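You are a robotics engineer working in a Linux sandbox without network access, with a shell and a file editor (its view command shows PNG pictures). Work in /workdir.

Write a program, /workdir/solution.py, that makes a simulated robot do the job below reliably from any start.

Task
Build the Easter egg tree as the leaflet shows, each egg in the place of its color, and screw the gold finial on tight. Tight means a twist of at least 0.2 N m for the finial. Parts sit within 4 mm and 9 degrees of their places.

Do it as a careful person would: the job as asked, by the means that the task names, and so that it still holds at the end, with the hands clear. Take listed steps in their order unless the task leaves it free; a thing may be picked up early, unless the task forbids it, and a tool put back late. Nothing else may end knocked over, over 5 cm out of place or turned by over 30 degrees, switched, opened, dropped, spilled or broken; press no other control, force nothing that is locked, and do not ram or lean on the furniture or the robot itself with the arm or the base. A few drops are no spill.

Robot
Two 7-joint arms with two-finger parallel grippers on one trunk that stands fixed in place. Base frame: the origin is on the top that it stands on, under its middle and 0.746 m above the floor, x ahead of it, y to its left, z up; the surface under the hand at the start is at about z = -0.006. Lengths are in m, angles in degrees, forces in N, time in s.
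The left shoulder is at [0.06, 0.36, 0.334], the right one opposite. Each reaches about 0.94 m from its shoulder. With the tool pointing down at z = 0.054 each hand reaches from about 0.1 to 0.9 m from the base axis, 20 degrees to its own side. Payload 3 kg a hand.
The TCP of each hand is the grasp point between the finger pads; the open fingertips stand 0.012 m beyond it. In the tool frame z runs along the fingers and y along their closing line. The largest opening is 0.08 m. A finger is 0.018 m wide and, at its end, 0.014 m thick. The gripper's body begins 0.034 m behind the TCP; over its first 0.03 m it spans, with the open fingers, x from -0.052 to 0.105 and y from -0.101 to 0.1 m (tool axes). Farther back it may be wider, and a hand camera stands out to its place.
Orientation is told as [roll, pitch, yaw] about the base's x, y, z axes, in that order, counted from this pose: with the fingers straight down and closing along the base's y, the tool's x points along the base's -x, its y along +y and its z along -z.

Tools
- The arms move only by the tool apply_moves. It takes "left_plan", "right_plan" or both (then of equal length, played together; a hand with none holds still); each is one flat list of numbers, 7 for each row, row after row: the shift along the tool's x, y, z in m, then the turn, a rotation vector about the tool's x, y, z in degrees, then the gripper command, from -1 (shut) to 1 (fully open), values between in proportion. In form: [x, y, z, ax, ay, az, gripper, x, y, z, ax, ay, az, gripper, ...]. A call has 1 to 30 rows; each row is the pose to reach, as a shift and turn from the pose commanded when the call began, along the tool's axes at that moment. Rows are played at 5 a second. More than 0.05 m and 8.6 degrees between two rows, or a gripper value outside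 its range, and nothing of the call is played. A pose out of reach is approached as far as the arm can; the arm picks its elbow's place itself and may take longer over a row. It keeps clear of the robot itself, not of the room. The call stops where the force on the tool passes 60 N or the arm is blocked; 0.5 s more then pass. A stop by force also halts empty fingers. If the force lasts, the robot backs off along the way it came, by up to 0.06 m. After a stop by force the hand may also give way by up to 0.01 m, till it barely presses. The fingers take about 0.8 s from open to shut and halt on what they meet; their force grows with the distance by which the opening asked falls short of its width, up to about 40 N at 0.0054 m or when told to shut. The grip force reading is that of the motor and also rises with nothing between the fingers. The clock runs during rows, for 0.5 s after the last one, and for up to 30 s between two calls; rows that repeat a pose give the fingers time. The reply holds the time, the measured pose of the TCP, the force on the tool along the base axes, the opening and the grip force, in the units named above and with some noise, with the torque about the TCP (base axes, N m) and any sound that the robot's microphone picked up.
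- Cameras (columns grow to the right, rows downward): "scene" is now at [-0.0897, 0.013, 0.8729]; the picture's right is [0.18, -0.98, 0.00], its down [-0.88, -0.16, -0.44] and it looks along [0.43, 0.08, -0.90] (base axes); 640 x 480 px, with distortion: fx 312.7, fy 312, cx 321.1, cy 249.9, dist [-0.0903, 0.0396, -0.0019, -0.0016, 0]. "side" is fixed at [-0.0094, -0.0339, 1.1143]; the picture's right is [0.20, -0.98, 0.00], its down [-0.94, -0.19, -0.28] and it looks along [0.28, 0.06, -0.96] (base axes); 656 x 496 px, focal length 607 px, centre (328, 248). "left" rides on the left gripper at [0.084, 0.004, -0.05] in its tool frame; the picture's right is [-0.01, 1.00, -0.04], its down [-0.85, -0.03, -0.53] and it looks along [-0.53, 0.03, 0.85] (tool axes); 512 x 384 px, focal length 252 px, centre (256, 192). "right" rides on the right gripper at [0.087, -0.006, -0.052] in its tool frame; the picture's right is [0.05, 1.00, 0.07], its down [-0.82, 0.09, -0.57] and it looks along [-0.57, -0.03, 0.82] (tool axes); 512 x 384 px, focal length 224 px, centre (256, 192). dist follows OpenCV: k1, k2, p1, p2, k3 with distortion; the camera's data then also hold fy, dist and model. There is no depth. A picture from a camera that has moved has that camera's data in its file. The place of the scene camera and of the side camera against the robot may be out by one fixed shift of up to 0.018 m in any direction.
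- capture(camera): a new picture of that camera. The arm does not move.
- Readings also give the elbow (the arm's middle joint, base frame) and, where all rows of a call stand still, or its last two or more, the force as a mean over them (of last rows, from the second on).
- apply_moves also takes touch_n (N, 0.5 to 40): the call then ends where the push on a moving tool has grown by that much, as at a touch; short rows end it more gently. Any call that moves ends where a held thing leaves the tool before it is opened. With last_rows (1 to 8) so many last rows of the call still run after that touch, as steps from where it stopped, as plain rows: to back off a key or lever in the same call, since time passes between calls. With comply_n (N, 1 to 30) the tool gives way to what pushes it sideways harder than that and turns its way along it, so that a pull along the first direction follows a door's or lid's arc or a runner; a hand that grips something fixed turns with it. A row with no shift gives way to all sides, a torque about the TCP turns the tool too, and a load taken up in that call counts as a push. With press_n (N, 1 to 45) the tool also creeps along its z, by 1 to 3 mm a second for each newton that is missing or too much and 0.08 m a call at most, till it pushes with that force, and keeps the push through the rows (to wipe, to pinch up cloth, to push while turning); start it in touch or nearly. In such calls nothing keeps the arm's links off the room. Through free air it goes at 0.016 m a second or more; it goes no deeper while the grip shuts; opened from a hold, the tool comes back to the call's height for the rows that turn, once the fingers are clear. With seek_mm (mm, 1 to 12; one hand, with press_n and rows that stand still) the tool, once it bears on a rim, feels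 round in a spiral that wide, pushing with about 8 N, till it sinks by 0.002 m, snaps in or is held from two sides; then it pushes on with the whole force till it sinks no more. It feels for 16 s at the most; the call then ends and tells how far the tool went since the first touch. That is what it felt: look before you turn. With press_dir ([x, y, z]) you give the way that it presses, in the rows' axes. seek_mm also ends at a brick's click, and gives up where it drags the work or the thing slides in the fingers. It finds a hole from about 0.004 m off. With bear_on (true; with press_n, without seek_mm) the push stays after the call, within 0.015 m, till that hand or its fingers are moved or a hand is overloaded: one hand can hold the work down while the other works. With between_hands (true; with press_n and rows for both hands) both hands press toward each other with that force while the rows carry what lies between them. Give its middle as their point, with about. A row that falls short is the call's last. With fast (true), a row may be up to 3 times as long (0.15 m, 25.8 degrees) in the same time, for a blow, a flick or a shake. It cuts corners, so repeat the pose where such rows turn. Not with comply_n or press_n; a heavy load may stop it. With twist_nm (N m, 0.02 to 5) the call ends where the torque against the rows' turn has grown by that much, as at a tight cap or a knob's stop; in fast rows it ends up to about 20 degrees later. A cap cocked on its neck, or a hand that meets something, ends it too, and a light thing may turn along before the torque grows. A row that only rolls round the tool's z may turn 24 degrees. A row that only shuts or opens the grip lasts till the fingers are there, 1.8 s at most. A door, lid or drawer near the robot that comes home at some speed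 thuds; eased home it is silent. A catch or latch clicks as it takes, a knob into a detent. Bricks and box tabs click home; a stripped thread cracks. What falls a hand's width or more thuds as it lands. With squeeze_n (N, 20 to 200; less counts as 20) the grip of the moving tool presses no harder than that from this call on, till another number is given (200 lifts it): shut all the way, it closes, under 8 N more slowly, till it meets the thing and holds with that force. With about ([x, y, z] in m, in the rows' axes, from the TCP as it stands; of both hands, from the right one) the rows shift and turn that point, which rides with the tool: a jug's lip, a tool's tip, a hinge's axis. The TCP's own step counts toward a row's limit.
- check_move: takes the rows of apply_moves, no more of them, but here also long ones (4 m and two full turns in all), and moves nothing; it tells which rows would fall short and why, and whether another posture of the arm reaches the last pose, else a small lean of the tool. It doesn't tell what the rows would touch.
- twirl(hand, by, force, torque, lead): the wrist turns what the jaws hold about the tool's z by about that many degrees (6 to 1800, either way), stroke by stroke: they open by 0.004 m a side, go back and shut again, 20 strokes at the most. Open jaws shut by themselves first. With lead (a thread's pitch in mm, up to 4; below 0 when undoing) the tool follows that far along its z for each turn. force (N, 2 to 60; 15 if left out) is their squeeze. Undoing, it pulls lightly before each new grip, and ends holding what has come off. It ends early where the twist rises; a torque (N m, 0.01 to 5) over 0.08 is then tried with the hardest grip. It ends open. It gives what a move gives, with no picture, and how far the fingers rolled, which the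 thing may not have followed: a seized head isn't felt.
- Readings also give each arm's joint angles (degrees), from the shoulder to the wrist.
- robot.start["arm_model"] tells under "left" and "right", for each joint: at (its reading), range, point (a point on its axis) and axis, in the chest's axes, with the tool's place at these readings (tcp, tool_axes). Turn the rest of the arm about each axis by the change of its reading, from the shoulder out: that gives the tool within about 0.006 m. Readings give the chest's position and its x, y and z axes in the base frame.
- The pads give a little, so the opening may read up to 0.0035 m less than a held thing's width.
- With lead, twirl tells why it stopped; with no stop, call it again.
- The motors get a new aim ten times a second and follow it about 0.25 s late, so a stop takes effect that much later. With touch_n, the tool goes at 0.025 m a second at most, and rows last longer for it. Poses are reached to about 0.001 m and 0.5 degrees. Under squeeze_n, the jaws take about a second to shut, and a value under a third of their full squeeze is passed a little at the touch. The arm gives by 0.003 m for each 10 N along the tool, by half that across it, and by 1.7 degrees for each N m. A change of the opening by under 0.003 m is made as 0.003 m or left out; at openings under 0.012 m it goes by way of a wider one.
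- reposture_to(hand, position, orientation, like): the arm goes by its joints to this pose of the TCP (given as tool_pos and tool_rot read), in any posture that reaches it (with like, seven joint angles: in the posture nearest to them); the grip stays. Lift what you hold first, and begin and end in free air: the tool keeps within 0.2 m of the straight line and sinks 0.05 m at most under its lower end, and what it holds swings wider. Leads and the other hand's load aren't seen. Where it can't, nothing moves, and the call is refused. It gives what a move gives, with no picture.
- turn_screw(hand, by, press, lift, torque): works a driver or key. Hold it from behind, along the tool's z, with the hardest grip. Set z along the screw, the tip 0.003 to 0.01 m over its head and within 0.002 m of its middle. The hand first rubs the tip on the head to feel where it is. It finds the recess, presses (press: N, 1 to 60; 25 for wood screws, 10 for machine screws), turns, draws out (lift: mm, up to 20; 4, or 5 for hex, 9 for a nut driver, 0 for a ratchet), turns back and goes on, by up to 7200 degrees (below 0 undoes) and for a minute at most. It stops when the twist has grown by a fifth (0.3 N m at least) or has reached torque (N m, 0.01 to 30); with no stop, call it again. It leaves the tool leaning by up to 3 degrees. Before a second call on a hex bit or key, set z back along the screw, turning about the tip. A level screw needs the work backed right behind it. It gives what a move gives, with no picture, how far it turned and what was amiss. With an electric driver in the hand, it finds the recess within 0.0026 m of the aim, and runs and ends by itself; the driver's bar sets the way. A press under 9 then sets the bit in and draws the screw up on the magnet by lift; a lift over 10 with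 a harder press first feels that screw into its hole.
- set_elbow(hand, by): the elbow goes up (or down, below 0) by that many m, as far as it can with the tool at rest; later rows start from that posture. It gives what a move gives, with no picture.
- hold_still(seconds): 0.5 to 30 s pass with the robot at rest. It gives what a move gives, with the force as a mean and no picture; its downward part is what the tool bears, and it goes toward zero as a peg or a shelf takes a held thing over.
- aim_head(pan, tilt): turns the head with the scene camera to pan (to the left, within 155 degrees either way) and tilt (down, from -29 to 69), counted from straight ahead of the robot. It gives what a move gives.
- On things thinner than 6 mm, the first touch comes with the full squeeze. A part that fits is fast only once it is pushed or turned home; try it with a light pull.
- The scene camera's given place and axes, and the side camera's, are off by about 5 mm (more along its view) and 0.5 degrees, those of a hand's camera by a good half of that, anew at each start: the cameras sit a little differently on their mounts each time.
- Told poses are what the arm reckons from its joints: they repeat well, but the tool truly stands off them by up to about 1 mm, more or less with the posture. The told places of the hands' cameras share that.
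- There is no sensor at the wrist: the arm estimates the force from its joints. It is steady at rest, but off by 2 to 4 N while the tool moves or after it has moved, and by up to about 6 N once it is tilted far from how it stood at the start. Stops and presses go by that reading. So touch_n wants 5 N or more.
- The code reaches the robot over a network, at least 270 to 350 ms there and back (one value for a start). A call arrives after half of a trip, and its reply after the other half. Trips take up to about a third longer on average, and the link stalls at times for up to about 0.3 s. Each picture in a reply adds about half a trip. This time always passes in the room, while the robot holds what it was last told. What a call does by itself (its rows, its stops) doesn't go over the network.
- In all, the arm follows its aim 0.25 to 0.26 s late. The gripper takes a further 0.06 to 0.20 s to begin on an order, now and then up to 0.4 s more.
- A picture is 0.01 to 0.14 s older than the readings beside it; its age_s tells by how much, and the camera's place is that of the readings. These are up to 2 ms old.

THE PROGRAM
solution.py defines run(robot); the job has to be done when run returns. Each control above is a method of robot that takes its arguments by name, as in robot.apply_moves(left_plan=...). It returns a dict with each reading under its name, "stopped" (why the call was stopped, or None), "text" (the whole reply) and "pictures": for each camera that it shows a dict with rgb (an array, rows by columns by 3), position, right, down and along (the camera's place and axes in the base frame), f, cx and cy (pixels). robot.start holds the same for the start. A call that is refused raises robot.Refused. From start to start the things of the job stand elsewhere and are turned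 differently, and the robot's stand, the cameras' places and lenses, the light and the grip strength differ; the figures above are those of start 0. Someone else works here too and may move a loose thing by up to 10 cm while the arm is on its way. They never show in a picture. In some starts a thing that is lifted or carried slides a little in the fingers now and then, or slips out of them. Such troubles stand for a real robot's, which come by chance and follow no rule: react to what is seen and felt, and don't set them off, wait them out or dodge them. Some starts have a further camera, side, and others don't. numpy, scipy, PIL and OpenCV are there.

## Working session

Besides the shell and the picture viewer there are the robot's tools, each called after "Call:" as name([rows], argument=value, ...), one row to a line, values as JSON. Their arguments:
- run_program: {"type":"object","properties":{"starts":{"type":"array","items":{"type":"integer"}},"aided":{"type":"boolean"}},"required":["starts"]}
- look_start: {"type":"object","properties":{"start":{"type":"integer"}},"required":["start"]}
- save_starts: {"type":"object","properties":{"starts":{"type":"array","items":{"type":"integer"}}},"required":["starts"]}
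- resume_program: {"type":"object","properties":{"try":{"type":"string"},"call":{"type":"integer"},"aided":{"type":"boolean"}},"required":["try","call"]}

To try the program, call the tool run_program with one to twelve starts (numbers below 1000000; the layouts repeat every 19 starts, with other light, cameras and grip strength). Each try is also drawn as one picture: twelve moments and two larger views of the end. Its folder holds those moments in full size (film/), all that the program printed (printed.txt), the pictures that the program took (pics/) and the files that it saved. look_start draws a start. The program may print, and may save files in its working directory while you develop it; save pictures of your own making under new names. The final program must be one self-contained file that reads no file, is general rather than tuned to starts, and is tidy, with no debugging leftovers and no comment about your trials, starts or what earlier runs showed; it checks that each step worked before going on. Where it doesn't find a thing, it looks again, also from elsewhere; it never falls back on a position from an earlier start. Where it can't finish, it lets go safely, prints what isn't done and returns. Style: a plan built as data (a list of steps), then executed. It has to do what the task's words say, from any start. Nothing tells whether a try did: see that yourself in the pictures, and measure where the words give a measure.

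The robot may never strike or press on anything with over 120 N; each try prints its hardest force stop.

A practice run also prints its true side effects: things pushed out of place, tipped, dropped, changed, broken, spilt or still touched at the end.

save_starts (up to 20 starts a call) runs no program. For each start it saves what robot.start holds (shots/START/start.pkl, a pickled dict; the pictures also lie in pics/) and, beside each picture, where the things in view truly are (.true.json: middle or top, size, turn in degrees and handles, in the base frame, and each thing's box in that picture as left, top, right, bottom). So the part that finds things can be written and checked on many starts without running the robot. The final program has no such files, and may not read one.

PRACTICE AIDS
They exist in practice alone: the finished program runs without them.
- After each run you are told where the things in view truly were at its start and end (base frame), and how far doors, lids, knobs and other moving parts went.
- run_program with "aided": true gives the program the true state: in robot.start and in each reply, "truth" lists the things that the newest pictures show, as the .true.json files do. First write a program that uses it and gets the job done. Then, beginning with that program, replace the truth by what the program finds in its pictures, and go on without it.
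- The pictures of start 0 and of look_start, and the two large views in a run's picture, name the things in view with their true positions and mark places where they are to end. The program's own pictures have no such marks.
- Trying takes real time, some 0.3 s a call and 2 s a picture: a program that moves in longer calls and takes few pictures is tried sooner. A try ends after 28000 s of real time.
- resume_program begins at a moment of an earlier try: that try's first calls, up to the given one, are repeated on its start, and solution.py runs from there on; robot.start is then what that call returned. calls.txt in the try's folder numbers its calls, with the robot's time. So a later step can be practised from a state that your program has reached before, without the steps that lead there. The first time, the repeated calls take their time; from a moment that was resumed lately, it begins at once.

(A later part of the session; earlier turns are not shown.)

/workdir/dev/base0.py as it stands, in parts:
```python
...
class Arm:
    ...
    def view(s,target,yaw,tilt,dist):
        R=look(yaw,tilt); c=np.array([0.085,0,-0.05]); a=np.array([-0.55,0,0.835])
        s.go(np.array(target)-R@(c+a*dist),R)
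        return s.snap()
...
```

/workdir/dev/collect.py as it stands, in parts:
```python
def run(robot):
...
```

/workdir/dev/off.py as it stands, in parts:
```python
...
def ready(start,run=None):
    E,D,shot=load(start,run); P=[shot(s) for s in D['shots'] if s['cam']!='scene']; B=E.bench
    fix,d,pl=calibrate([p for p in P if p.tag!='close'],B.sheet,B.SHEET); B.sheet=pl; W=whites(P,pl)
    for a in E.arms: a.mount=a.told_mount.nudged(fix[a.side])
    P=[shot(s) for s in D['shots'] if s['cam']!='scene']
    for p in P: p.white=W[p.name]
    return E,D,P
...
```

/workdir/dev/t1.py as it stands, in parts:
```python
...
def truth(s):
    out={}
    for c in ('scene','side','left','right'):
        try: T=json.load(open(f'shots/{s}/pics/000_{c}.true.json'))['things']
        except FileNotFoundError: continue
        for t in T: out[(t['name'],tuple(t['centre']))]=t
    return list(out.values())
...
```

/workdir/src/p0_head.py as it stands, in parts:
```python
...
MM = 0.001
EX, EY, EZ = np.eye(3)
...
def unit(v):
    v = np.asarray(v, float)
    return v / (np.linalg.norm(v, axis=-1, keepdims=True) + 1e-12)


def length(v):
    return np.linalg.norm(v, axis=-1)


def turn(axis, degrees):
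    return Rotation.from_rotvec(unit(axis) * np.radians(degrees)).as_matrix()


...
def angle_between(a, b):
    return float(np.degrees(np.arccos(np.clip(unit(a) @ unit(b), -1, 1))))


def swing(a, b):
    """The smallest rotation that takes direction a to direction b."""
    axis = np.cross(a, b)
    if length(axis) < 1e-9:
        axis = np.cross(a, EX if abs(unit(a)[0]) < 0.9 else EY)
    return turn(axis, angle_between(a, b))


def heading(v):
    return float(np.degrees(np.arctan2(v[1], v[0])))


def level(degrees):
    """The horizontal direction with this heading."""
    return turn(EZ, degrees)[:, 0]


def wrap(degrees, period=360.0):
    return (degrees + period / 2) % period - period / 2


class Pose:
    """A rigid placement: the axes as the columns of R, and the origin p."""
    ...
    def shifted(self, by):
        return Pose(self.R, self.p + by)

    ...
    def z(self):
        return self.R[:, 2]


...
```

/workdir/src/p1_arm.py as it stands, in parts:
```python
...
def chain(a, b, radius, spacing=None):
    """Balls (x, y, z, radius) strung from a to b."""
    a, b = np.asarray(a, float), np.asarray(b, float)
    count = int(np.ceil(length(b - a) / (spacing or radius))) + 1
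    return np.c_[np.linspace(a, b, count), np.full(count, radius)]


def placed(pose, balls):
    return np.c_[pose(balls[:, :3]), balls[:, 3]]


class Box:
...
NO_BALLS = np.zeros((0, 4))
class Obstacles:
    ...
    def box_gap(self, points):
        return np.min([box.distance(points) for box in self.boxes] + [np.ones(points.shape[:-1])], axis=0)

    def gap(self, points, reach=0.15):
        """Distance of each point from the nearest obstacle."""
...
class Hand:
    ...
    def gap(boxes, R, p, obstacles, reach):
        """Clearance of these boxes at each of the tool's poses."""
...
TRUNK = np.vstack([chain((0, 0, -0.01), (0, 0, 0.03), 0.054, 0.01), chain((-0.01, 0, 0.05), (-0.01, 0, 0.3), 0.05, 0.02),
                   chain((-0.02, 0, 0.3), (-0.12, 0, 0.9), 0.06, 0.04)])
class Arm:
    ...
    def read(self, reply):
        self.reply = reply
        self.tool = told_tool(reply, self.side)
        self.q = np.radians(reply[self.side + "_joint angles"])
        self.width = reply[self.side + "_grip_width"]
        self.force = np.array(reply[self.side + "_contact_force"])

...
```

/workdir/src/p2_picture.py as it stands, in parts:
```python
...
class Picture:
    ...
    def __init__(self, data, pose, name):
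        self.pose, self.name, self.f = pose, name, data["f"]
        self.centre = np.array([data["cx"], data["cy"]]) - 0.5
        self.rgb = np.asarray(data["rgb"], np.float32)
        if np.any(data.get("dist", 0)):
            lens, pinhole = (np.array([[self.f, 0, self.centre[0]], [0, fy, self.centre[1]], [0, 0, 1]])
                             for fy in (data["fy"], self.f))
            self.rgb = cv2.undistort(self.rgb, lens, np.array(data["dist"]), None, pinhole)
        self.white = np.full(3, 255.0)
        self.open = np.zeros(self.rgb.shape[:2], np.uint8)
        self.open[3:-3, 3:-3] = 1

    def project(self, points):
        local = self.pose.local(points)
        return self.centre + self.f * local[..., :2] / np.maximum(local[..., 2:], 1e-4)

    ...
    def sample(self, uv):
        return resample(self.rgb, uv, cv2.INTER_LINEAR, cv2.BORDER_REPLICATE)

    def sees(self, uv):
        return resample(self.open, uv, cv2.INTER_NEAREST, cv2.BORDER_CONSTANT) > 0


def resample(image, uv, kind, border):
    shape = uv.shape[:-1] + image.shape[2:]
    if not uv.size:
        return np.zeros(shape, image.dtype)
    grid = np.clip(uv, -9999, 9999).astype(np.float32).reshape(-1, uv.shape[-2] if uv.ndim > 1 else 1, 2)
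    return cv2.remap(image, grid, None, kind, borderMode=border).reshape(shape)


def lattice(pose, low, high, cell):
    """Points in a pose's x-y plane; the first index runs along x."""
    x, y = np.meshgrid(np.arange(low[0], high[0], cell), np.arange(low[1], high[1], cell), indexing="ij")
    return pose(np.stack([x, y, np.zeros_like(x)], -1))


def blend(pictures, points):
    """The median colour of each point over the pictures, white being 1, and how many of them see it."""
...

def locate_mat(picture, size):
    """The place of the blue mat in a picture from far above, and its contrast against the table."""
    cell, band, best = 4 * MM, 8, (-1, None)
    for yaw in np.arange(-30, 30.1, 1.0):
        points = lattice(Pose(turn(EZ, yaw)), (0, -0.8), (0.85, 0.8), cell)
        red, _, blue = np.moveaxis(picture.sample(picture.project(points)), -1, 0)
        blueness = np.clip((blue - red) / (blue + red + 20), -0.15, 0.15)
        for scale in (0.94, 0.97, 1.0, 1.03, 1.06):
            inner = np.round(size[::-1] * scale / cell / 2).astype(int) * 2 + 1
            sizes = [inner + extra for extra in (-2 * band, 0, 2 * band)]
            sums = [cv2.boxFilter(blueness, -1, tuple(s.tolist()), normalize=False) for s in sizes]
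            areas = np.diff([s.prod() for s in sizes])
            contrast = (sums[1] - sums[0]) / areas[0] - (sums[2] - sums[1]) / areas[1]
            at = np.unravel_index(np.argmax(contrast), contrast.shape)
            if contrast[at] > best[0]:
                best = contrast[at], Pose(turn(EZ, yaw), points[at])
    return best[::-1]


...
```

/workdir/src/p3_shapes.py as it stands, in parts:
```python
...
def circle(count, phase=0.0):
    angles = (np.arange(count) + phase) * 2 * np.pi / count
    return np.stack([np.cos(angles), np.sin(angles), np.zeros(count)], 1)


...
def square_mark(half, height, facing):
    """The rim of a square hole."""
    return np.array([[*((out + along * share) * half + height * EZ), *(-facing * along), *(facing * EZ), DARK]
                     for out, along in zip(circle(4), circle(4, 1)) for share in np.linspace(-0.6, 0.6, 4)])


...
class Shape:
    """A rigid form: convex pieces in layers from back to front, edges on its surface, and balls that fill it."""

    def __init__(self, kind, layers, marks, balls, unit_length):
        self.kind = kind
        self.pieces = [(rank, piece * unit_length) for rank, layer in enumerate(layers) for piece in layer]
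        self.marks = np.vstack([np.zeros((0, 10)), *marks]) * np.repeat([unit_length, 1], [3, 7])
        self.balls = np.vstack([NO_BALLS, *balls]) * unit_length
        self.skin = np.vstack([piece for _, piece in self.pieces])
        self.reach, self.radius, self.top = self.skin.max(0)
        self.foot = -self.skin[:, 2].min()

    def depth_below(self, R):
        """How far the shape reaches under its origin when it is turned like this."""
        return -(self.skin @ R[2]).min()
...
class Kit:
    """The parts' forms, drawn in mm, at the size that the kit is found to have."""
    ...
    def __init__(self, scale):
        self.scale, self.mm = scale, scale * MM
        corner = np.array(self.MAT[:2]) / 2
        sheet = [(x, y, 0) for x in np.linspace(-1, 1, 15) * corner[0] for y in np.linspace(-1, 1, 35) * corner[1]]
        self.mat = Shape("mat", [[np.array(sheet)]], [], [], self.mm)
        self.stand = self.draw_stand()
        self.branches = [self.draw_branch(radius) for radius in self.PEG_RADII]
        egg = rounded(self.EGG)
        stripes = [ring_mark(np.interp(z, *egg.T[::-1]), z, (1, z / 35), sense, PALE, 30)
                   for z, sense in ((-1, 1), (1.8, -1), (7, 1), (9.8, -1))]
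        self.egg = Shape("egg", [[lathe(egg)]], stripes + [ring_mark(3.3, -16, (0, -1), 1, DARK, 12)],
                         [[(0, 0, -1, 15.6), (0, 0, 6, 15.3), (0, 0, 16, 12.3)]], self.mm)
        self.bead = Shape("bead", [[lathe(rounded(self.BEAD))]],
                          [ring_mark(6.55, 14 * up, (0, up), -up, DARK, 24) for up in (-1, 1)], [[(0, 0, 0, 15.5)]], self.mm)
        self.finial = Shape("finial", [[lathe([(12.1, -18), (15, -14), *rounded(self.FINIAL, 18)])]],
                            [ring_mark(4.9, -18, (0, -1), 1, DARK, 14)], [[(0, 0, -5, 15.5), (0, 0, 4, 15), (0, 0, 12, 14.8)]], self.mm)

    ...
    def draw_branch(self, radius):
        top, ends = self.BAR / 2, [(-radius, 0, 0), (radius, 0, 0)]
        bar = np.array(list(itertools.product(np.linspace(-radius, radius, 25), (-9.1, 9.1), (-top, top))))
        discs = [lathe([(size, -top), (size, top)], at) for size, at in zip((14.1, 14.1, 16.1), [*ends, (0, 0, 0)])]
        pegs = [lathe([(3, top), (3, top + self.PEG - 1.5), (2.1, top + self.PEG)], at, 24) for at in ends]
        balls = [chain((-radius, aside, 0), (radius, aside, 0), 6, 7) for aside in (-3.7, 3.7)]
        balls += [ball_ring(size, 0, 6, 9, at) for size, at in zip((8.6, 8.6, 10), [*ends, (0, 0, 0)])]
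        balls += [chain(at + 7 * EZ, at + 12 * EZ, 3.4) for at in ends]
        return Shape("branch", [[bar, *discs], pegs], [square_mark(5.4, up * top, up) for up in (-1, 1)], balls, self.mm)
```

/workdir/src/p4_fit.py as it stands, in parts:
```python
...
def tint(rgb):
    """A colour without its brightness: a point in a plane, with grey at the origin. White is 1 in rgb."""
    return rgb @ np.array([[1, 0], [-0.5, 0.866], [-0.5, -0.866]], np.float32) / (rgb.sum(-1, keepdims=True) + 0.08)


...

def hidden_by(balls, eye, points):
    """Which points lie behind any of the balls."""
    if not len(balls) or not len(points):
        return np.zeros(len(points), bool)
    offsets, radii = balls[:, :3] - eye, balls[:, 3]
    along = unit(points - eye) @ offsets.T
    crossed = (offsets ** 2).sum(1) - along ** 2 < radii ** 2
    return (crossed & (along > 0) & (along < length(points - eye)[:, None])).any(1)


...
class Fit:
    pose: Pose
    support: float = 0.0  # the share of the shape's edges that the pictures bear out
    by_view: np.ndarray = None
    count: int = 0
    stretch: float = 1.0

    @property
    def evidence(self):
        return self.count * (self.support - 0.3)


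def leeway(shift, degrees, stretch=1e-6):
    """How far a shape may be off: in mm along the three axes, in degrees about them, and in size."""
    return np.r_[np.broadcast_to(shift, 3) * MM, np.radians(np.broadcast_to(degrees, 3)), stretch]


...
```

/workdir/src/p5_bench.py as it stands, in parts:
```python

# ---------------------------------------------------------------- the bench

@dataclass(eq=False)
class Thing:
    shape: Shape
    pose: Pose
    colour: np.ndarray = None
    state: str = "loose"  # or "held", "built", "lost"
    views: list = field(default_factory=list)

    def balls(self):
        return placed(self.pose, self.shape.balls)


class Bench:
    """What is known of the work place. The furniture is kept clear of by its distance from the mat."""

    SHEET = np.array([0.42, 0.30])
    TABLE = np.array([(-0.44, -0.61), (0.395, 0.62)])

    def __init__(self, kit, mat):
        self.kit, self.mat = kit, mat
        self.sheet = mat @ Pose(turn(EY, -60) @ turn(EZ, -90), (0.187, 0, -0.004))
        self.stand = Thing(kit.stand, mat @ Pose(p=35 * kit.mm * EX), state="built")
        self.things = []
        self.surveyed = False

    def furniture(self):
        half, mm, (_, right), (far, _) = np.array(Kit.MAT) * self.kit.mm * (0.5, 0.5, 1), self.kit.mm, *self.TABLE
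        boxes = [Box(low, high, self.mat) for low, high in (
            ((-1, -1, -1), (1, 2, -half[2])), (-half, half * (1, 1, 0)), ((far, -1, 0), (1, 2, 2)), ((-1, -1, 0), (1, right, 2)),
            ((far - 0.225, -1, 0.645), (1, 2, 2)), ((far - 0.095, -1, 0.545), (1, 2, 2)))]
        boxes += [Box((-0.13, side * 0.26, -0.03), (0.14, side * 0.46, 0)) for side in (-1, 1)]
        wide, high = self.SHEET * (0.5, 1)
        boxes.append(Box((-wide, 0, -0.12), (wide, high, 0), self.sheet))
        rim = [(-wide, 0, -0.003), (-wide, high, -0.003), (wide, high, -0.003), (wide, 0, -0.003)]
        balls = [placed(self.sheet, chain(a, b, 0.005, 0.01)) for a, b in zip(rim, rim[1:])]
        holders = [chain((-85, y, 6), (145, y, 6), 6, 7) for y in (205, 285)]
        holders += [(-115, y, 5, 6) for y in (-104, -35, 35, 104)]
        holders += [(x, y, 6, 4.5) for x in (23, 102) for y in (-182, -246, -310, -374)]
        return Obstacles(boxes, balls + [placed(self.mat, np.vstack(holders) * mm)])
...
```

```bash
cd /workdir && python - <<'E'
s=open('src/p2_picture.py').read()
s=s.replace('''    shape = uv.shape[:-1] + image.shape[2:]
    if not uv.size:
        return np.zeros(shape, image.dtype)
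    grid = np.clip(uv, -9999, 9999).astype(np.float32).reshape(-1, uv.shape[-2] if uv.ndim > 1 else 1, 2)
    return cv2.remap(image, grid, None, kind, borderMode=border).reshape(shape)
''','''    count = uv.size // 2
    grid = np.zeros((count // 64 + 1, 64, 2), np.float32)
    grid.reshape(-1, 2)[:count] = np.clip(uv, -9999, 9999).reshape(-1, 2)
    found = cv2.remap(image, grid, None, kind, borderMode=border).reshape(len(grid) * 64, -1)
    return found[:count].reshape(uv.shape[:-1] + image.shape[2:])
''')
s=s.replace("self.white = np.full(3, 255.0)","self.white = np.full(3, 255, np.float32)")
s=s.replace('''def locate_mat(''','''def paper_white(pictures, points):
    """The colour that the pictures give to the paper at these points."""
    colours, count = blend(pictures, points)
    colours = colours[(count > 0) & (colours.max(-1) < 0.96) & (colours.min(-1) > 0.2)]
    if len(colours) < 20:
        return pictures[0].white
    return pictures[0].white * np.median(colours / colours.mean(1, keepdims=True), axis=0)


def edge_grain(picture):
    """The direction of the edge at each pixel, as the cosine and sine of twice its angle; zero where there is none."""
    rgb = cv2.GaussianBlur(picture.rgb / picture.white, (0, 0), 0.7)
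    across, down = (cv2.Sobel(rgb, -1, *order) / 8 for order in ((1, 0), (0, 1)))
    xx, yy, xy = (across ** 2).sum(-1), (down ** 2).sum(-1), (across * down).sum(-1)
    full = xx + yy + (0.06 * (0.15 + rgb.mean(-1))) ** 2
    return cv2.GaussianBlur(np.dstack([xx - yy, 2 * xy]) / full[..., None], (0, 0), 0.8) * picture.open[..., None]


def roundness(pictures, centres, radius):
    """How well the pictures bear out a ball at each of these points."""
    total, weight = np.zeros(centres.shape[:-1]), np.full(centres.shape[:-1], 0.5)
    for picture in pictures:
        grain, uv, local = edge_grain(picture), picture.project(centres), picture.pose.local(centres)
        seen = picture.sees(uv) & (length(local) < 0.55)
        uv, depth, distance = uv[seen], local[seen][:, 2:], length(local[seen])
        outward = unit(uv - picture.centre)
        stretch = outward * (distance[:, None] / depth - 1)
        votes = [resample(grain, uv + picture.f * radius / depth * ((x, y) + stretch * (outward @ (x, y))[:, None]),
                          cv2.INTER_LINEAR, cv2.BORDER_CONSTANT) @ (x * x - y * y, 2 * x * y) for x, y, _ in circle(16)]
        steepness = (picture.pose.p[2] - centres[seen][:, 2]) / distance
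        trust = np.minimum(1, (0.33 / distance) ** 2) * np.clip(2 * steepness - 0.6, 0, 1)
        total[seen] += trust * np.mean(votes, axis=0)
        weight[seen] += trust
    return total / weight


def locate_mat(''')
open('src/p2_picture.py','w').write(s)

s=open('src/p4_fit.py').read()
s=s.replace('''def hidden_by(''','''def hue_gap(a, b):
    return abs(wrap(heading(a) - heading(b)))


def colour_name(colour):
    hues = {"pink": -25, "red": 5, "orange": 25, "yellow": 50, "green": 135, "blue": -150, "purple": -85}
    return min(hues, key=lambda name: hue_gap(colour, level(hues[name])))


def ball_colour(pictures, centre, radius):
    """The tint that the pictures show on a ball."""
    disc, found = np.vstack([circle(12) * radius * share for share in (0.3, 0.55, 0.75)]), [np.zeros((1, 3))]
    for picture in pictures:
        uv = picture.project(Pose(swing(EZ, centre - picture.pose.p), centre)(disc))
        found.append((picture.sample(uv) / picture.white)[picture.sees(uv)])
    return np.median(tint(np.vstack(found)), axis=0)


def hidden_by(''')
open('src/p4_fit.py','w').write(s)

open('src/p5_bench.py','w').write('''
# ---------------------------------------------------------------- the bench

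WHITE, WOOD, GOLD = np.zeros(2), 0.13 * level(36)[:2], 0.3 * level(46)[:2]


@dataclass(eq=False)
class Thing:
    name: str
    shape: Shape
    colour: np.ndarray = None
    pose: Pose = None
    state: str = "lost"  # or "loose", "held", "built"
    views: list = field(default_factory=list)

    @property
    def kind(self):
        return self.shape.kind

    @property
    def upright(self):
        return self.pose.z[2] > 0.95

    def balls(self):
        return placed(self.pose, self.shape.balls)


class Bench:
    """What is known of the work place. The furniture is kept clear of by its distance from the mat."""

    SHEET = np.array([0.42, 0.30])
    TABLE = np.array([(-0.44, -0.61), (0.395, 0.62)])

    def __init__(self, kit, mat):
        self.sheet = mat @ Pose(turn(EY, -60) @ turn(EZ, -90), (0.183, 0, -0.004))
        self.things = []
        self.surveyed = False
        self.lay_out(kit, mat)

    def lay_out(self, kit, mat):
        self.kit, self.mat = kit, mat
        self.stand = Thing("stand", kit.stand, pose=mat @ Pose(p=35 * kit.mm * EX), state="built")

    def furniture(self):
        half, mm, (_, right), (far, _) = np.array(Kit.MAT) * self.kit.mm * (0.5, 0.5, 1), self.kit.mm, *self.TABLE
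        boxes = [Box(low, high, self.mat) for low, high in (
            ((-1, -1, -1), (1, 2, -half[2])), (-half, half * (1, 1, 0)), ((far, -1, 0), (1, 2, 2)), ((-1, -1, 0), (1, right, 2)),
            ((far - 0.225, -1, 0.645), (1, 2, 2)), ((far - 0.095, -1, 0.545), (1, 2, 2)))]
        boxes += [Box((-0.13, side * 0.26, -0.03), (0.14, side * 0.46, 0)) for side in (-1, 1)]
        doubt = 0 if self.surveyed else 0.02
        wide, high = self.SHEET * (0.5, 1) + (2 * doubt, 0)
        boxes.append(Box((-wide, -0.004, -0.12), (wide, high, doubt), self.sheet))
        rim = [(-wide, 0, -0.003), (-wide, high, -0.003), (wide, high, -0.003), (wide, 0, -0.003)]
        balls = [placed(self.sheet, chain(a, b, 0.005, 0.01)) for a, b in zip(rim, rim[1:])]
        holders = [chain((-85, y, 6), (145, y, 6), 6, 7) for y in (205, 287)]
        holders += [(-115, y, 5, 6) for y in (-105, -35, 35, 105)]
        holders += [(x, y, 6, 4.5) for x in (23, 102) for y in (-182, -246, -310, -374)]
        return Obstacles(boxes, balls + [placed(self.mat, np.vstack(holders) * mm)])

    def having(self, *states):
        return [thing for thing in [self.stand, *self.things] if thing.state in states]

    def balls(self, without=()):
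        return np.vstack([NO_BALLS] + [thing.balls() for thing in self.having("loose", "built") if thing not in without])

    def obstacles(self, without=()):
        found = self.furniture() + Obstacles(balls=[self.balls(without)])
        if not self.surveyed:
            found += Obstacles(balls=[self.stand.balls() + (0, 0, 0, 0.02)])
        if not self.surveyed or self.having("lost"):
            found += Obstacles([Box((-1, -1, -1), (1, 1, 0.05), self.mat)])
        return found

    def floor(self, points):
        """The height of the mat or the table under each point."""
        half = np.array(Kit.MAT) * self.kit.mm * (0.5, 0.5, 1)
        return self.mat.p[2] - half[2] * (np.abs(self.mat.local(points)[..., :2]) > half[:2]).any(-1)

    def move_tree(self, stand_pose):
        change = stand_pose @ self.stand.pose.inv
        for thing in self.having("built"):
            thing.pose = change @ thing.pose


# ---------------------------------------------------------------- telling what the pictures show

class Finder:
    """Finds and measures things in pictures, and keeps the bench's record up to date."""

    SURE = 0.38  # the support from which a thing counts as seen

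    def __init__(self, bench, robot_balls):
        self.bench, self.robot_balls = bench, robot_balls

    def hiders(self, without=()):
        return np.vstack([self.robot_balls, self.bench.balls(without)])

    def views_of(self, point, pictures, without=(), count=4):
        """The nearest of the pictures that have a point in plain view."""
        hiders, point = self.hiders(without), point[None]
        clear = [picture for picture in pictures
                 if picture.sees(picture.project(point))[0] and not hidden_by(hiders, picture.pose.p, point)[0]]
        return sorted(clear, key=lambda picture: length(picture.pose.p - point[0]))[:count]

    def fit(self, thing, pictures, spread, guess=None, pivot=None):
        return fit(thing.shape, guess or thing.pose, pictures, spread, thing.colour, self.hiders([thing]), pivot)

    def measure_mat(self, pictures):
        """Gives the kit its size, and the mat and the stand their places; tells whether that worked."""
        bench = self.bench
        colour = np.median(tint(blend(pictures, lattice(bench.mat, (-0.12, -0.35), (0.12, 0.35), 0.01))[0]), axis=(0, 1))
        best, kit = Fit(bench.mat), bench.kit
        for scale in (0.96, 0.92, 1.0, 1.04, 0.88):
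            found = best
            for spread in leeway((12, 12, 6), (0, 0, 1), 0.02), leeway(3, (0, 0, 0.4), 0.006):
                found = fit(Kit(scale).mat, found.pose, pictures, spread, colour)
                scale *= found.stretch
            if found.support > best.support:
                best, kit = found, Kit(scale)
        bench.lay_out(kit, best.pose)
        stand = self.fit(bench.stand, pictures, leeway((4, 4, 2), 0))
        bench.mat.p[2], bench.stand.pose = stand.pose.p[2], stand.pose
        return min(best.support, stand.support) > self.SURE

    def read_leaflet(self, pictures):
        """From the view from above: for each branch, its heading and the colours at its two ends. None if unread."""
        sheet, cell, drawn_at, shrink = self.bench.sheet, 0.8 * MM, np.array([0.103, 0.047]), 0.284 * MM
        low = drawn_at - (0.13, 0.06)
        colours, _ = blend(self.views_of(sheet((*drawn_at, 0)), pictures, count=5), lattice(sheet, low, 2 * drawn_at - low, cell))
        colours = cv2.GaussianBlur(colours, (0, 0), 1.5)
        tints, cells = tint(colours / np.percentile(colours, 80)), np.indices(colours.shape[:2]).transpose(1, 2, 0)
        vivid = np.minimum(length(tints), 0.15)

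        def shown(image, offsets):
            return np.array([resample(image, (cells + offset[:2] * shrink / cell)[..., ::-1], cv2.INTER_LINEAR,
                                      cv2.BORDER_CONSTANT) for offset in offsets])

        between = np.vstack([circle(4, phase) for phase in (0.35, 0.5, 0.65)])
        disc = shown(colours.mean(-1), between * 88).mean(0) - shown(colours.mean(-1), between * 68).mean(0)
        middle = np.unravel_index(np.argmax(disc), disc.shape)
        if disc[middle] < 0.3 * np.percentile(colours, 80):
            return None
        self.bench.sheet = sheet.shifted(sheet.x * (low[0] + middle[0] * cell - drawn_at[0]))
        layouts = [[first + 90 * (k % 2) for k in range(len(Kit.PEG_RADII))] for first in (0, 90)]
        dots = [[end * radius * level(yaw) for radius, yaw in zip(Kit.PEG_RADII, yaws) for end in (1, -1)] for yaws in layouts]
        clearness = [shown(vivid, offsets)[:, middle[0], middle[1]] for offsets in dots]
        best = int(np.argmax(np.mean(clearness, axis=1)))
        if clearness[best].min() < 0.05:
            return None
        return list(zip(layouts[best], shown(tints, dots[best])[:, middle[0], middle[1]].reshape(-1, 2, 2)))

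    def round_spots(self, pictures, height):
        """(centre, pictures of it, tint) for each round outline that no known thing accounts for."""
        bench, radius = self.bench, self.bench.kit.bead.radius
        centres = lattice(bench.mat, *bench.TABLE, 2.5 * MM)
        centres[..., 2] = bench.floor(centres) + height * bench.kit.mm
        score = roundness(pictures, centres, radius)
        peaks = (score == cv2.dilate(score, np.ones((13, 13)))) & (score > 0.15)
        found = centres[peaks][np.argsort(-score[peaks])]
        found = found[(Obstacles(balls=[bench.balls()]).gap(found) > 0.4 * radius) & (bench.furniture().box_gap(found) > -0.015)]
        views = [self.views_of(centre, pictures) for centre in found[:60]]
        return [(centre, seen, ball_colour(seen, centre, radius)) for centre, seen in zip(found, views) if seen]

    def recognise(self, shape, centre, views, colour, without=()):
        """The way of standing or lying in which a round shape fits best at a spot."""
        hiders = self.hiders(without)

        def lying(yaw, lean):
            guess = Pose(turn(EZ, yaw) @ turn(EY, lean), centre) @ Pose(p=-shape.waist * EZ)
            return fit(shape, guess, views, leeway((3, 3, 2), (10, 10, 20)), colour, hiders)

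        standing = fit(shape, Pose(p=centre - shape.waist * EZ), views, leeway((3, 3, 2.5), 0), colour, hiders)
        best = max((lying(yaw, 95) for yaw in range(0, 180 if shape.kind == "bead" else 360, 45)), key=Fit.evidence)
        best = max([best] + [lying(heading(best.pose.z) + flip, 60) for flip in (0, 180)], key=Fit.evidence)
        if abs(best.pose.z[2]) > 0.8 and standing.evidence() > 0.6 * best.evidence():
            return standing
        return max(standing, best, key=Fit.evidence)

    def find_branches(self, spots, pictures):
        """A branch shows as white round ends and a white round middle."""
        ends = [centre for centre, _, colour in spots if length(colour) < 0.06]
        for thing in [thing for thing in self.bench.having("lost") if thing.kind == "branch"]:
            radius, fits = thing.shape.peg[0], []
            for a, b in itertools.combinations(ends, 2):
                middles = [middle for middle, span in (((a + b) / 2, 2), (a, 1), (b, 1)) if abs(length(b - a) - span * radius) < 8 * MM]
                for middle in middles:
                    guess, views = Pose(turn(EZ, heading(b - a)), middle), self.views_of(middle, pictures, count=5)
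                    bar = guess(np.linspace(-radius * EX, radius * EX, 16))
                    if views and np.mean(length(tint(blend(views, bar)[0])) < 0.05) > 0.7:
                        fits += [(self.fit(thing, views, leeway((3, 3, 5), (6, 3, 2)), guess @ Pose(turn(EX, roll)), guess), views)
                                 for roll in (0, 180)]
            found, views = max(fits, key=lambda pair: pair[0].evidence(), default=(None, None))
            if found and found.support > self.SURE + 0.1:
                thing.pose, thing.views, thing.state = found.pose, views, "loose"

    def find_round_things(self, spots):
        things = [thing for thing in self.bench.things if thing.kind != "branch"]
        lost = [thing for thing in things if thing.state == "lost"]
        taken = Obstacles(balls=[self.bench.balls()])
        merits, fits = np.zeros((len(lost), len(spots))), {}
        for k, (centre, views, colour) in enumerate(spots):
            alike = [thing for thing in things if hue_gap(thing.colour, colour) < 28 and length(colour) > 0.3 * length(thing.colour)]
            if not set(alike) & set(lost) or taken.gap(centre[None])[0] < 6 * MM:
                continue
            fits[k] = {shape: self.recognise(shape, centre, views, colour) for shape in {thing.shape for thing in alike}}
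            shape, best = max(fits[k].items(), key=lambda pair: pair[1].evidence())
            if best.support > self.SURE and best.evidence() > 25:
                taken += Obstacles(balls=[placed(best.pose, shape.balls)])
                evidence = np.array([fits[k][thing.shape].evidence() if thing in alike else 0 for thing in lost])
                merits[:, k] = evidence * (evidence > 0.6 * best.evidence()) * evidence / best.evidence()
        for row, k in zip(*linear_sum_assignment(-merits)):
            if merits[row, k] > 0:
                thing = lost[row]
                thing.pose, thing.state, (_, thing.views, thing.colour) = fits[k][thing.shape].pose, "loose", spots[k]

    def find_lost(self, pictures, heights=(16,)):
        """Looks for all lost things in these pictures, their middles so many mm above the floor."""
        for height in heights:
            if self.bench.having("lost"):
                spots = self.round_spots(pictures, height)
                self.find_branches(spots, pictures)
                self.find_round_things(spots)
        return not self.bench.having("lost")
''')
s=open('src/p4_fit.py').read()
s=s.replace("    @property\n    def evidence","    def evidence")
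s=s.replace("def leeway(shift, degrees, stretch=1e-6):","def leeway(shift, degrees, stretch=0.0):").replace("np.radians(np.broadcast_to(degrees, 3)), stretch]","np.radians(np.broadcast_to(degrees, 3)), stretch] + 1e-9")
open('src/p4_fit.py','w').write(s)
s=open('src/p3_shapes.py').read()
s=s.replace('''        self.foot = -self.skin[:, 2].min()
''','''        self.foot = -self.skin[:, 2].min()
        self.waist = self.skin[self.skin[:, 1] > 0.99 * self.radius, 2].mean()
        self.peg = np.array(peg) * unit_length
''').replace("def __init__(self, kind, layers, marks, balls, unit_length):","def __init__(self, kind, layers, marks, balls, unit_length, peg=(0, 0, 0)):")
s=s.replace('''        return Shape("branch", [[bar, *discs], pegs], [square_mark(5.4, up * top, up) for up in (-1, 1)], balls, self.mm)''','''        holes = [square_mark(5.4, up * top, up) for up in (-1, 1)]
        return Shape("branch", [[bar, *discs], pegs], holes, balls, self.mm, peg=(radius, 0, top))''')
open('src/p3_shapes.py','w').write(s)
E
cat > dev/t7.py <<'E'
from dev.t1 import *
def setup(s,run=None):
    E,D,P=ready(s,run); B=E.bench; S=[p for p in P if p.tag!='close']
    for p in P: p.white=p.white.astype(np.float32)
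    F=Finder(B,np.vstack([TRUNK]+[a.linkage.column for a in E.arms])-(0,0,0,0.01)); t=time.time()
    ok=F.measure_mat(S); t1=time.time(); lay=F.read_leaflet(S); t2=time.time(); K=B.kit
    print('start',s,ok,round(K.scale,4),[(y,[(colour_name(c),int(heading(c)),round(float(length(c)),2)) for c in cs]) for y,cs in lay])
    B.things=[Thing(n+' branch',sh,WHITE) for n,sh in zip(('longest','long','short','shortest'),K.branches)]+[Thing('spacer bead',K.bead,WOOD) for _ in range(4)]+[Thing('finial',K.finial,GOLD)]+[Thing(colour_name(c)+' peg egg',K.egg,c) for y,cs in lay for c in cs]
    B.surveyed=True; F.find_lost(S); print('   times %.1f %.1f %.1f'%(t1-t,t2-t1,time.time()-t2))
    return E,D,P,F
def compare(B,T):
    out=[]
    for t in B.things:
        if t.state=='lost': out.append('LOST '+t.name); continue
        c=t.pose((0,0,(t.shape.top-t.shape.foot)/2)); U=[u for u in T if u['name']==t.name]
        if not U: out.append('%s tilt %d'%(t.name,angle_between(t.pose.z,EZ))); continue
        u=min(U,key=lambda u:length(c-u['centre'])); e=(c-u['centre'])*1000; dt=angle_between(t.pose.z,EZ)-u['tilt']%180
        out.append('%s(%.0f,%.0f,%.0f|%d)'%(t.name[:2] if length(e)<3 and abs(dt)<8 else 'BAD '+t.name,*e,dt))
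    return ' '.join(out)
if __name__=='__main__':
    for s in map(int,sys.argv[1:]):
        E,D,P,F=setup(s); print('  ',compare(E.bench,truth(s)))
E
python -m dev.t7 0 1 2 3 4 5 6 8 2>&1 | grep -v -i warn
```

```text
start 0 True 0.9959 [(0, [('blue', -150, 0.21), ('pink', -10, 0.19)]), (90, [('green', 142, 0.16), ('yellow', 54, 0.29)]), (0, [('pink', -14, 0.17), ('blue', -149, 0.2)]), (90, [('yellow', 53, 0.29), ('green', 139, 0.16)])]
   times 1.5 0.1 15.2
   lo(0,-1,-0|0) lo(0,-0,-0|0) sh(0,-1,0|0) sh(0,-1,-0|0) sp(1,0,0|0) sp(-0,-1,0|0) sp(0,-1,0|0) sp(0,-1,0|0) finial tilt 89 BAD blue peg egg(0,0,3|0) BAD pink peg egg(-7,-1,1|-19) gr(-0,-1,-3|0) BAD yellow peg egg(1,-1,-4|0) BAD pink peg egg(0,-1,4|0) BAD blue peg egg(-0,-0,-3|0) ye(0,-0,1|0) BAD green peg egg(0,-0,4|0)
start 1 True 0.9256 [(0, [('blue', -154, 0.22), ('pink', -21, 0.17)]), (90, [('green', 128, 0.21), ('yellow', 49, 0.26)]), (0, [('pink', -19, 0.22), ('blue', -158, 0.2)]), (90, [('yellow', 48, 0.3), ('green', 129, 0.18)])]
   times 1.9 0.1 16.4
   lo(1,-0,-0|0) lo(-0,0,0|0) sh(0,-0,-1|1) sh(0,-1,-0|0) sp(-0,-1,0|0) sp(-0,-0,0|0) sp(-0,0,1|0) sp(0,-0,-1|0) finial tilt 91 bl(-1,-0,-2|0) BAD pink peg egg(0,0,3|0) BAD green peg egg(-3,7,2|-31) ye(0,-1,1|0) BAD pink peg egg(-0,-1,4|0) bl(-0,0,3|0) ye(0,0,0|0) BAD green peg egg(0,-0,3|0)
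start 2 True 0.9431 [(0, [('blue', -154, 0.22), ('pink', -13, 0.2)]), (90, [('green', 122, 0.3), ('yellow', 50, 0.33)]), (0, [('pink', -14, 0.21), ('blue', -153, 0.22)]), (90, [('yellow', 51, 0.38), ('green', 124, 0.21)])]
   times 1.9 0.1 16.6
   lo(0,0,1|0) lo(-0,0,1|0) sh(0,0,1|0) sh(-0,-0,1|1) sp(-1,0,0|0) sp(-0,1,-0|0) sp(1,0,-0|0) sp(1,-1,-0|0) finial tilt 89 bl(-1,1,2|0) BAD pink peg egg(-4,-7,2|-24) BAD green peg egg(-0,0,3|0) ye(1,1,-3|0) pi(1,-1,2|0) BAD blue peg egg(1,1,4|0) ye(-0,0,2|0) gr(-1,1,2|0)
start 3 True 0.9838 [(0, [('blue', -155, 0.26), ('pink', -13, 0.2)]), (90, [('green', 134, 0.2), ('yellow', 50, 0.27)]), (0, [('pink', -15, 0.23), ('blue', -152, 0.21)]), (90, [('yellow', 50, 0.33), ('green', 131, 0.2)])]
   times 2.1 0.1 15.7
   lo(1,-0,1|2) lo(0,0,1|0) sh(0,0,0|0) sh(0,-0,1|0) sp(0,0,1|0) sp(0,0,2|0) sp(0,-0,0|0) sp(0,-0,1|0) finial tilt 90 BAD blue peg egg(1,-0,3|0) BAD pink peg egg(0,-1,3|0) BAD green peg egg(1,-0,4|0) ye(1,0,1|0) BAD pink peg egg(0,0,5|0) BAD blue peg egg(1,1,3|0) BAD yellow peg egg(0,-3,-1|0) BAD green peg egg(2,0,-3|0)
start 4 True 0.9853 [(0, [('blue', -148, 0.19), ('pink', -10, 0.21)]), (90, [('green', 126, 0.24), ('yellow', 52, 0.31)]), (0, [('pink', -12, 0.19), ('blue', -153, 0.21)]), (90, [('yellow', 52, 0.34), ('green', 131, 0.19)])]
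   times 1.9 0.1 14.7
   lo(1,-0,-1|0) lo(1,0,-1|0) sh(1,0,-1|1) sh(1,-0,-1|0) sp(0,-0,-1|0) sp(1,-0,-1|0) sp(1,-1,1|0) sp(0,-0,-1|0) finial tilt 90 BAD blue peg egg(-6,4,2|-33) BAD pink peg egg(2,-1,4|0) BAD green peg egg(2,-1,4|0) BAD yellow peg egg(1,-1,-3|0) BAD pink peg egg(1,-1,3|0) BAD blue peg egg(2,-1,3|0) ye(1,0,0|0) gr(1,-0,3|0)
start 5 True 0.9291 [(0, [('blue', -157, 0.23), ('pink', -19, 0.22)]), (90, [('green', 130, 0.28), ('yellow', 49, 0.36)]), (0, [('pink', -19, 0.22), ('blue', -158, 0.25)]), (90, [('yellow', 49, 0.38), ('green', 135, 0.24)])]
   times 2.0 0.1 18.9
   lo(0,0,-0|1) lo(1,0,-0|0) sh(1,-0,-0|0) sh(1,-0,-0|0) sp(0,-0,1|0) sp(0,0,1|0) sp(0,0,-1|0) sp(-0,-0,-0|0) finial tilt 88 bl(-0,-0,3|0) pi(0,1,3|0) BAD green peg egg(-7,-1,1|-22) ye(0,0,1|0) BAD pink peg egg(1,0,4|0) BAD blue peg egg(1,-0,3|0) ye(0,-1,1|0) BAD green peg egg(0,0,3|0)
start 6 True 0.9352 [(0, [('blue', -157, 0.23), ('pink', -18, 0.2)]), (90, [('green', 124, 0.32), ('yellow', 50, 0.37)]), (0, [('pink', -18, 0.19), ('blue', -156, 0.22)]), (90, [('yellow', 49, 0.37), ('green', 126, 0.22)])]
   times 1.9 0.1 15.0
   lo(0,-0,-0|0) lo(-0,1,-0|0) sh(-0,1,0|1) sh(0,0,-0|0) sp(0,-0,0|0) sp(-0,1,0|0) sp(0,1,-0|0) sp(0,0,0|0) finial tilt 89 bl(1,-1,-1|6) BAD pink peg egg(0,1,3|0) BAD green peg egg(0,2,-3|0) BAD yellow peg egg(0,1,1|9) BAD pink peg egg(0,1,3|0) BAD blue peg egg(-1,1,4|0) ye(0,-0,0|0) BAD green peg egg(-7,0,1|-21)
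start 8 True 0.958 [(0, [('blue', -160, 0.25), ('pink', -23, 0.21)]), (90, [('green', 128, 0.27), ('yellow', 48, 0.29)]), (0, [('pink', -22, 0.21), ('blue', -162, 0.23)]), (90, [('yellow', 48, 0.33), ('green', 130, 0.23)])]
   times 2.0 0.1 17.4
   lo(1,0,2|0) lo(0,0,1|0) sh(2,0,1|0) sh(1,1,1|0) sp(-0,1,1|0) sp(1,-0,1|0) sp(0,0,1|0) sp(0,1,1|0) finial tilt 89 BAD blue peg egg(0,1,4|0) pi(1,0,2|0) gr(1,0,1|0) BAD yellow peg egg(1,0,2|8) BAD pink peg egg(1,-0,3|0) bl(3,0,-0|5) ye(1,-0,1|0) BAD green peg egg(2,-0,3|0)
```

```bash
cd /workdir && sed -i 's/for z, sense in ((-1, 1), (1.8, -1), (7, 1), (9.8, -1))/for z, sense in ((-1, -1), (1.8, 1), (7, -1), (9.8, 1))/' src/p3_shapes.py && (python -m dev.t7 0 1 2 3 2>&1 | grep -v -i "warn\|^start\|times" ) && python - <<'E' 2>&1 | grep -v "^start" | head -40
import cProfile,pstats
from dev.t7 import *
for s in (4,5,6):
    E,D,P,F=setup(s); print('  ',compare(E.bench,truth(s)))
cProfile.run('E,D,P,F=setup(8)','/tmp/p'); print('  ',compare(E.bench,truth(8))); pstats.Stats('/tmp/p').sort_stats('cumtime').print_stats(22)
E
```

```text
   lo(0,-1,-0|0) lo(0,-0,-0|0) sh(0,-1,0|0) sh(0,-1,-0|0) sp(1,0,0|0) sp(-0,-1,0|0) sp(0,-1,0|0) sp(0,-1,0|0) finial tilt 89 bl(0,-0,0|0) pi(1,-0,0|0) gr(1,-1,1|0) ye(0,-0,1|0) pi(0,-1,1|0) bl(-0,-0,0|0) ye(1,-1,0|0) gr(0,-0,0|0)
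   lo(1,-0,-0|0) lo(-0,0,0|0) sh(0,-0,-1|1) sh(0,-1,-0|0) sp(-0,-1,0|0) sp(-0,-0,0|0) sp(-0,0,1|0) sp(0,-0,-1|0) finial tilt 91 bl(-1,-0,1|0) pi(-0,-0,0|0) gr(0,-1,-0|0) ye(-0,-0,-0|0) pi(-0,-1,1|0) bl(-1,-0,0|0) ye(-0,-0,0|0) gr(-0,0,0|0)
   lo(0,0,1|0) lo(-0,0,1|0) sh(0,0,1|0) sh(-0,-0,1|1) sp(-1,0,0|0) sp(-0,1,-0|0) sp(1,0,-0|0) sp(1,-1,-0|0) finial tilt 89 bl(-0,-0,1|0) pi(1,-0,0|0) gr(-0,0,0|0) ye(-0,0,1|0) pi(0,1,0|0) bl(1,1,0|0) ye(1,0,1|0) gr(-0,-0,0|0)
   lo(1,-0,1|2) lo(0,0,1|0) sh(0,0,0|0) sh(0,-0,1|0) sp(0,0,1|0) sp(0,0,2|0) sp(0,-0,0|0) sp(0,-0,1|0) finial tilt 90 bl(0,1,1|0) pi(0,0,2|0) gr(2,0,1|0) ye(1,0,1|0) pi(0,0,1|0) bl(1,-0,1|0) ye(-0,-1,1|0) gr(1,-0,1|0)
   times 1.8 0.1 13.5
   lo(1,-0,-1|0) lo(1,0,-1|0) sh(1,0,-1|1) sh(1,-0,-1|0) sp(0,-0,-1|0) sp(1,-0,-1|0) sp(1,-1,1|0) sp(0,-0,-1|0) finial tilt 90 bl(2,-0,1|0) pi(1,-0,1|0) gr(1,-1,0|0) ye(1,0,-0|0) pi(1,-1,0|0) bl(1,-0,0|0) ye(2,-1,1|0) gr(0,-0,-1|0)
   times 1.9 0.1 17.1
   lo(0,0,-0|1) lo(1,0,-0|0) sh(1,-0,-0|0) sh(1,-0,-0|0) sp(0,-0,1|0) sp(0,0,1|0) sp(0,0,-1|0) sp(-0,-0,-0|0) finial tilt 88 bl(0,-0,-0|0) pi(0,0,1|0) gr(0,-1,-1|0) ye(-0,0,0|0) pi(0,1,-0|0) bl(-0,0,0|0) ye(0,-0,0|0) gr(0,0,-0|0)
   times 1.8 0.1 15.0
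   lo(0,-0,-0|0) lo(-0,1,-0|0) sh(-0,1,0|1) sh(0,0,-0|0) sp(0,-0,0|0) sp(-0,1,0|0) sp(0,1,-0|0) sp(0,0,0|0) finial tilt 89 bl(0,0,-0|0) pi(-0,1,-0|0) gr(0,0,-0|0) ye(-0,0,1|0) pi(-0,0,0|0) bl(0,1,-0|0) ye(1,0,0|0) gr(0,0,-0|0)
   times 2.3 0.1 20.0
   lo(1,0,2|0) lo(0,0,1|0) sh(2,0,1|0) sh(1,1,1|0) sp(-0,1,1|0) sp(1,-0,1|0) sp(0,0,1|0) sp(0,1,1|0) finial tilt 89 bl(1,1,1|0) pi(1,0,0|0) gr(1,-0,1|0) ye(1,1,1|0) pi(0,1,0|0) bl(1,1,-0|0) ye(1,0,-1|0) gr(1,0,-0|0)
Mon Jan  4 22:54:55 2027    /tmp/p

         9661645 function calls (9653331 primitive calls) in 23.922 seconds

   Ordered by: cumulative time
   List reduced from 491 to 22 due to restriction <22>

   ncalls  tottime  percall  cumtime  percall filename:lineno(function)
        1    0.000    0.000   23.922   23.922 {built-in method builtins.exec}
        1    0.000    0.000   23.922   23.922 <string>:1(<module>)
        1    0.000    0.000   23.922   23.922 /workdir/dev/t7.py:2(setup)
      608    0.380    0.001   20.658    0.034 /workdir/src/p4_fit.py:102(fit)
        1    0.000    0.000   19.961   19.961 /workdir/src/p5_bench.py:216(find_lost)
        1    0.002    0.002   16.537   16.537 /workdir/src/p5_bench.py:196(find_round_things)
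       55    0.002    0.000   16.523    0.300 /workdir/src/p5_bench.py:164(recognise)
     3040    1.574    0.001   16.431    0.005 /workdir/src/p4_fit.py:44(__init__)
      514    0.008    0.000   15.016    0.029 /workdir/src/p5_bench.py:168(lying)
17797/9493    0.008    0.000   11.861    0.001 {built-in method builtins.max}
      459    0.001    0.000   11.856    0.026 /workdir/src/p5_bench.py:173(<genexpr>)
    13225    0.648    0.000    7.641    0.001 /workdir/src/p3_shapes.py:58(edges)
   299373    4.023    0.000    4.023    0.000 {method 'reduce' of 'numpy.ufunc' objects}
    16965    1.082    0.000    2.917    0.000 /workdir/src/p3_shapes.py:83(__init__)
       29    0.000    0.000    2.364    0.082 /workdir/src/p5_bench.py:105(fit)
        1    0.001    0.001    2.268    2.268 /workdir/src/p5_bench.py:108(measure_mat)
        1    0.005    0.005    2.185    2.185 /workdir/src/p5_bench.py:179(find_branches)
    13287    0.097    0.000    2.140    0.000 {built-in method builtins.sum}
    74883    0.374    0.000    2.066    0.000 /workdir/src/p2_picture.py:36(resample)
    52900    0.738    0.000    2.037    0.000 /workdir/src/p4_fit.py:51(<genexpr>)
    14219    1.239    0.000    1.710    0.000 /workdir/src/p4_fit.py:31(hidden_by)
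        1    0.000    0.000    1.636    1.636 /workdir/dev/off.py:24(ready)
```

```bash
cd /workdir && python - <<'E'
s=open('src/p5_bench.py').read()
s=s.replace("        taken = Obstacles(balls=[self.bench.balls()])\n","        taken, wanted = Obstacles(balls=[self.bench.balls()]), list(lost)\n")
s=s.replace("if not set(alike) & set(lost) or","if not set(alike) & set(wanted) or")
s=s.replace('''                evidence = np.array([fits''','''                match = next((thing for thing in wanted if thing in alike and thing.shape is shape), None)
                wanted = [thing for thing in wanted if thing is not match]
                evidence = np.array([fits''')
open('src/p5_bench.py','w').write(s)
E
python - <<'E' 2>&1 | grep -v "^start"
from dev.t7 import *
rng=np.random.default_rng(0); tr={}; fa={}
for s in (0,1,2,3,4,5,6,8):
    E,D,P,F=setup(s); B=E.bench
    for p in P:
        if p.tag!='close': continue
        for t in B.things:
            if length(t.pose.p-p.pose.p)>0.25 or not F.views_of(t.pose.p,[p],[t]): continue
            sp=leeway((3,3,0.7),0 if t.upright and t.kind!='branch' else 2)
            f=F.fit(t,[p],sp); tr.setdefault(t.kind,[]).append((f.support,length(f.pose.p-t.pose.p)*1000,f.count))
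            for k in range(3):
                g=t.pose.shifted(level(rng.uniform(0,360))*rng.uniform(0.015,0.05)); f=F.fit(t,[p],sp,g)
                if length(f.pose.p-t.pose.p)>0.003: fa.setdefault(t.kind,[]).append(f.support)
for k in tr:
    a=np.array(tr[k]); print(k,len(a),'true',np.sort(a[:,0])[:8],np.median(a[:,0]),'shift',np.percentile(a[:,1],[50,90,100]),'false',np.sort(fa[k])[-6:])
E
```

```text
   times 1.6 0.1 8.8
   times 1.9 0.1 9.4
   times 1.9 0.1 9.6
   times 1.9 0.1 9.7
   times 1.8 0.1 10.8
   times 1.9 0.1 9.9
   times 1.9 0.1 9.6
   times 2.0 0.1 10.3
egg 64 true [0.597 0.662 0.672 0.683 0.688 0.7   0.704 0.704] 0.781136362638737 shift [0.997 1.728 1.963] false [0.24  0.274 0.276 0.328 0.336 0.425]
finial 6 true [0.819 0.826 0.838 0.869 0.899 0.901] 0.8535555641306718 shift [1.231 1.463 1.472] false [0.14  0.141 0.151 0.159 0.185 0.191]
branch 13 true [0.663 0.726 0.728 0.738 0.744 0.745 0.763 0.789] 0.7631291307432179 shift [0.944 1.792 1.943] false [0.231 0.237 0.24  0.262 0.328 0.418]
bead 32 true [0.526 0.551 0.558 0.565 0.58  0.604 0.616 0.618] 0.6994735400716502 shift [0.782 1.267 1.592] false [0.212 0.218 0.219 0.225 0.239 0.29 ]
```

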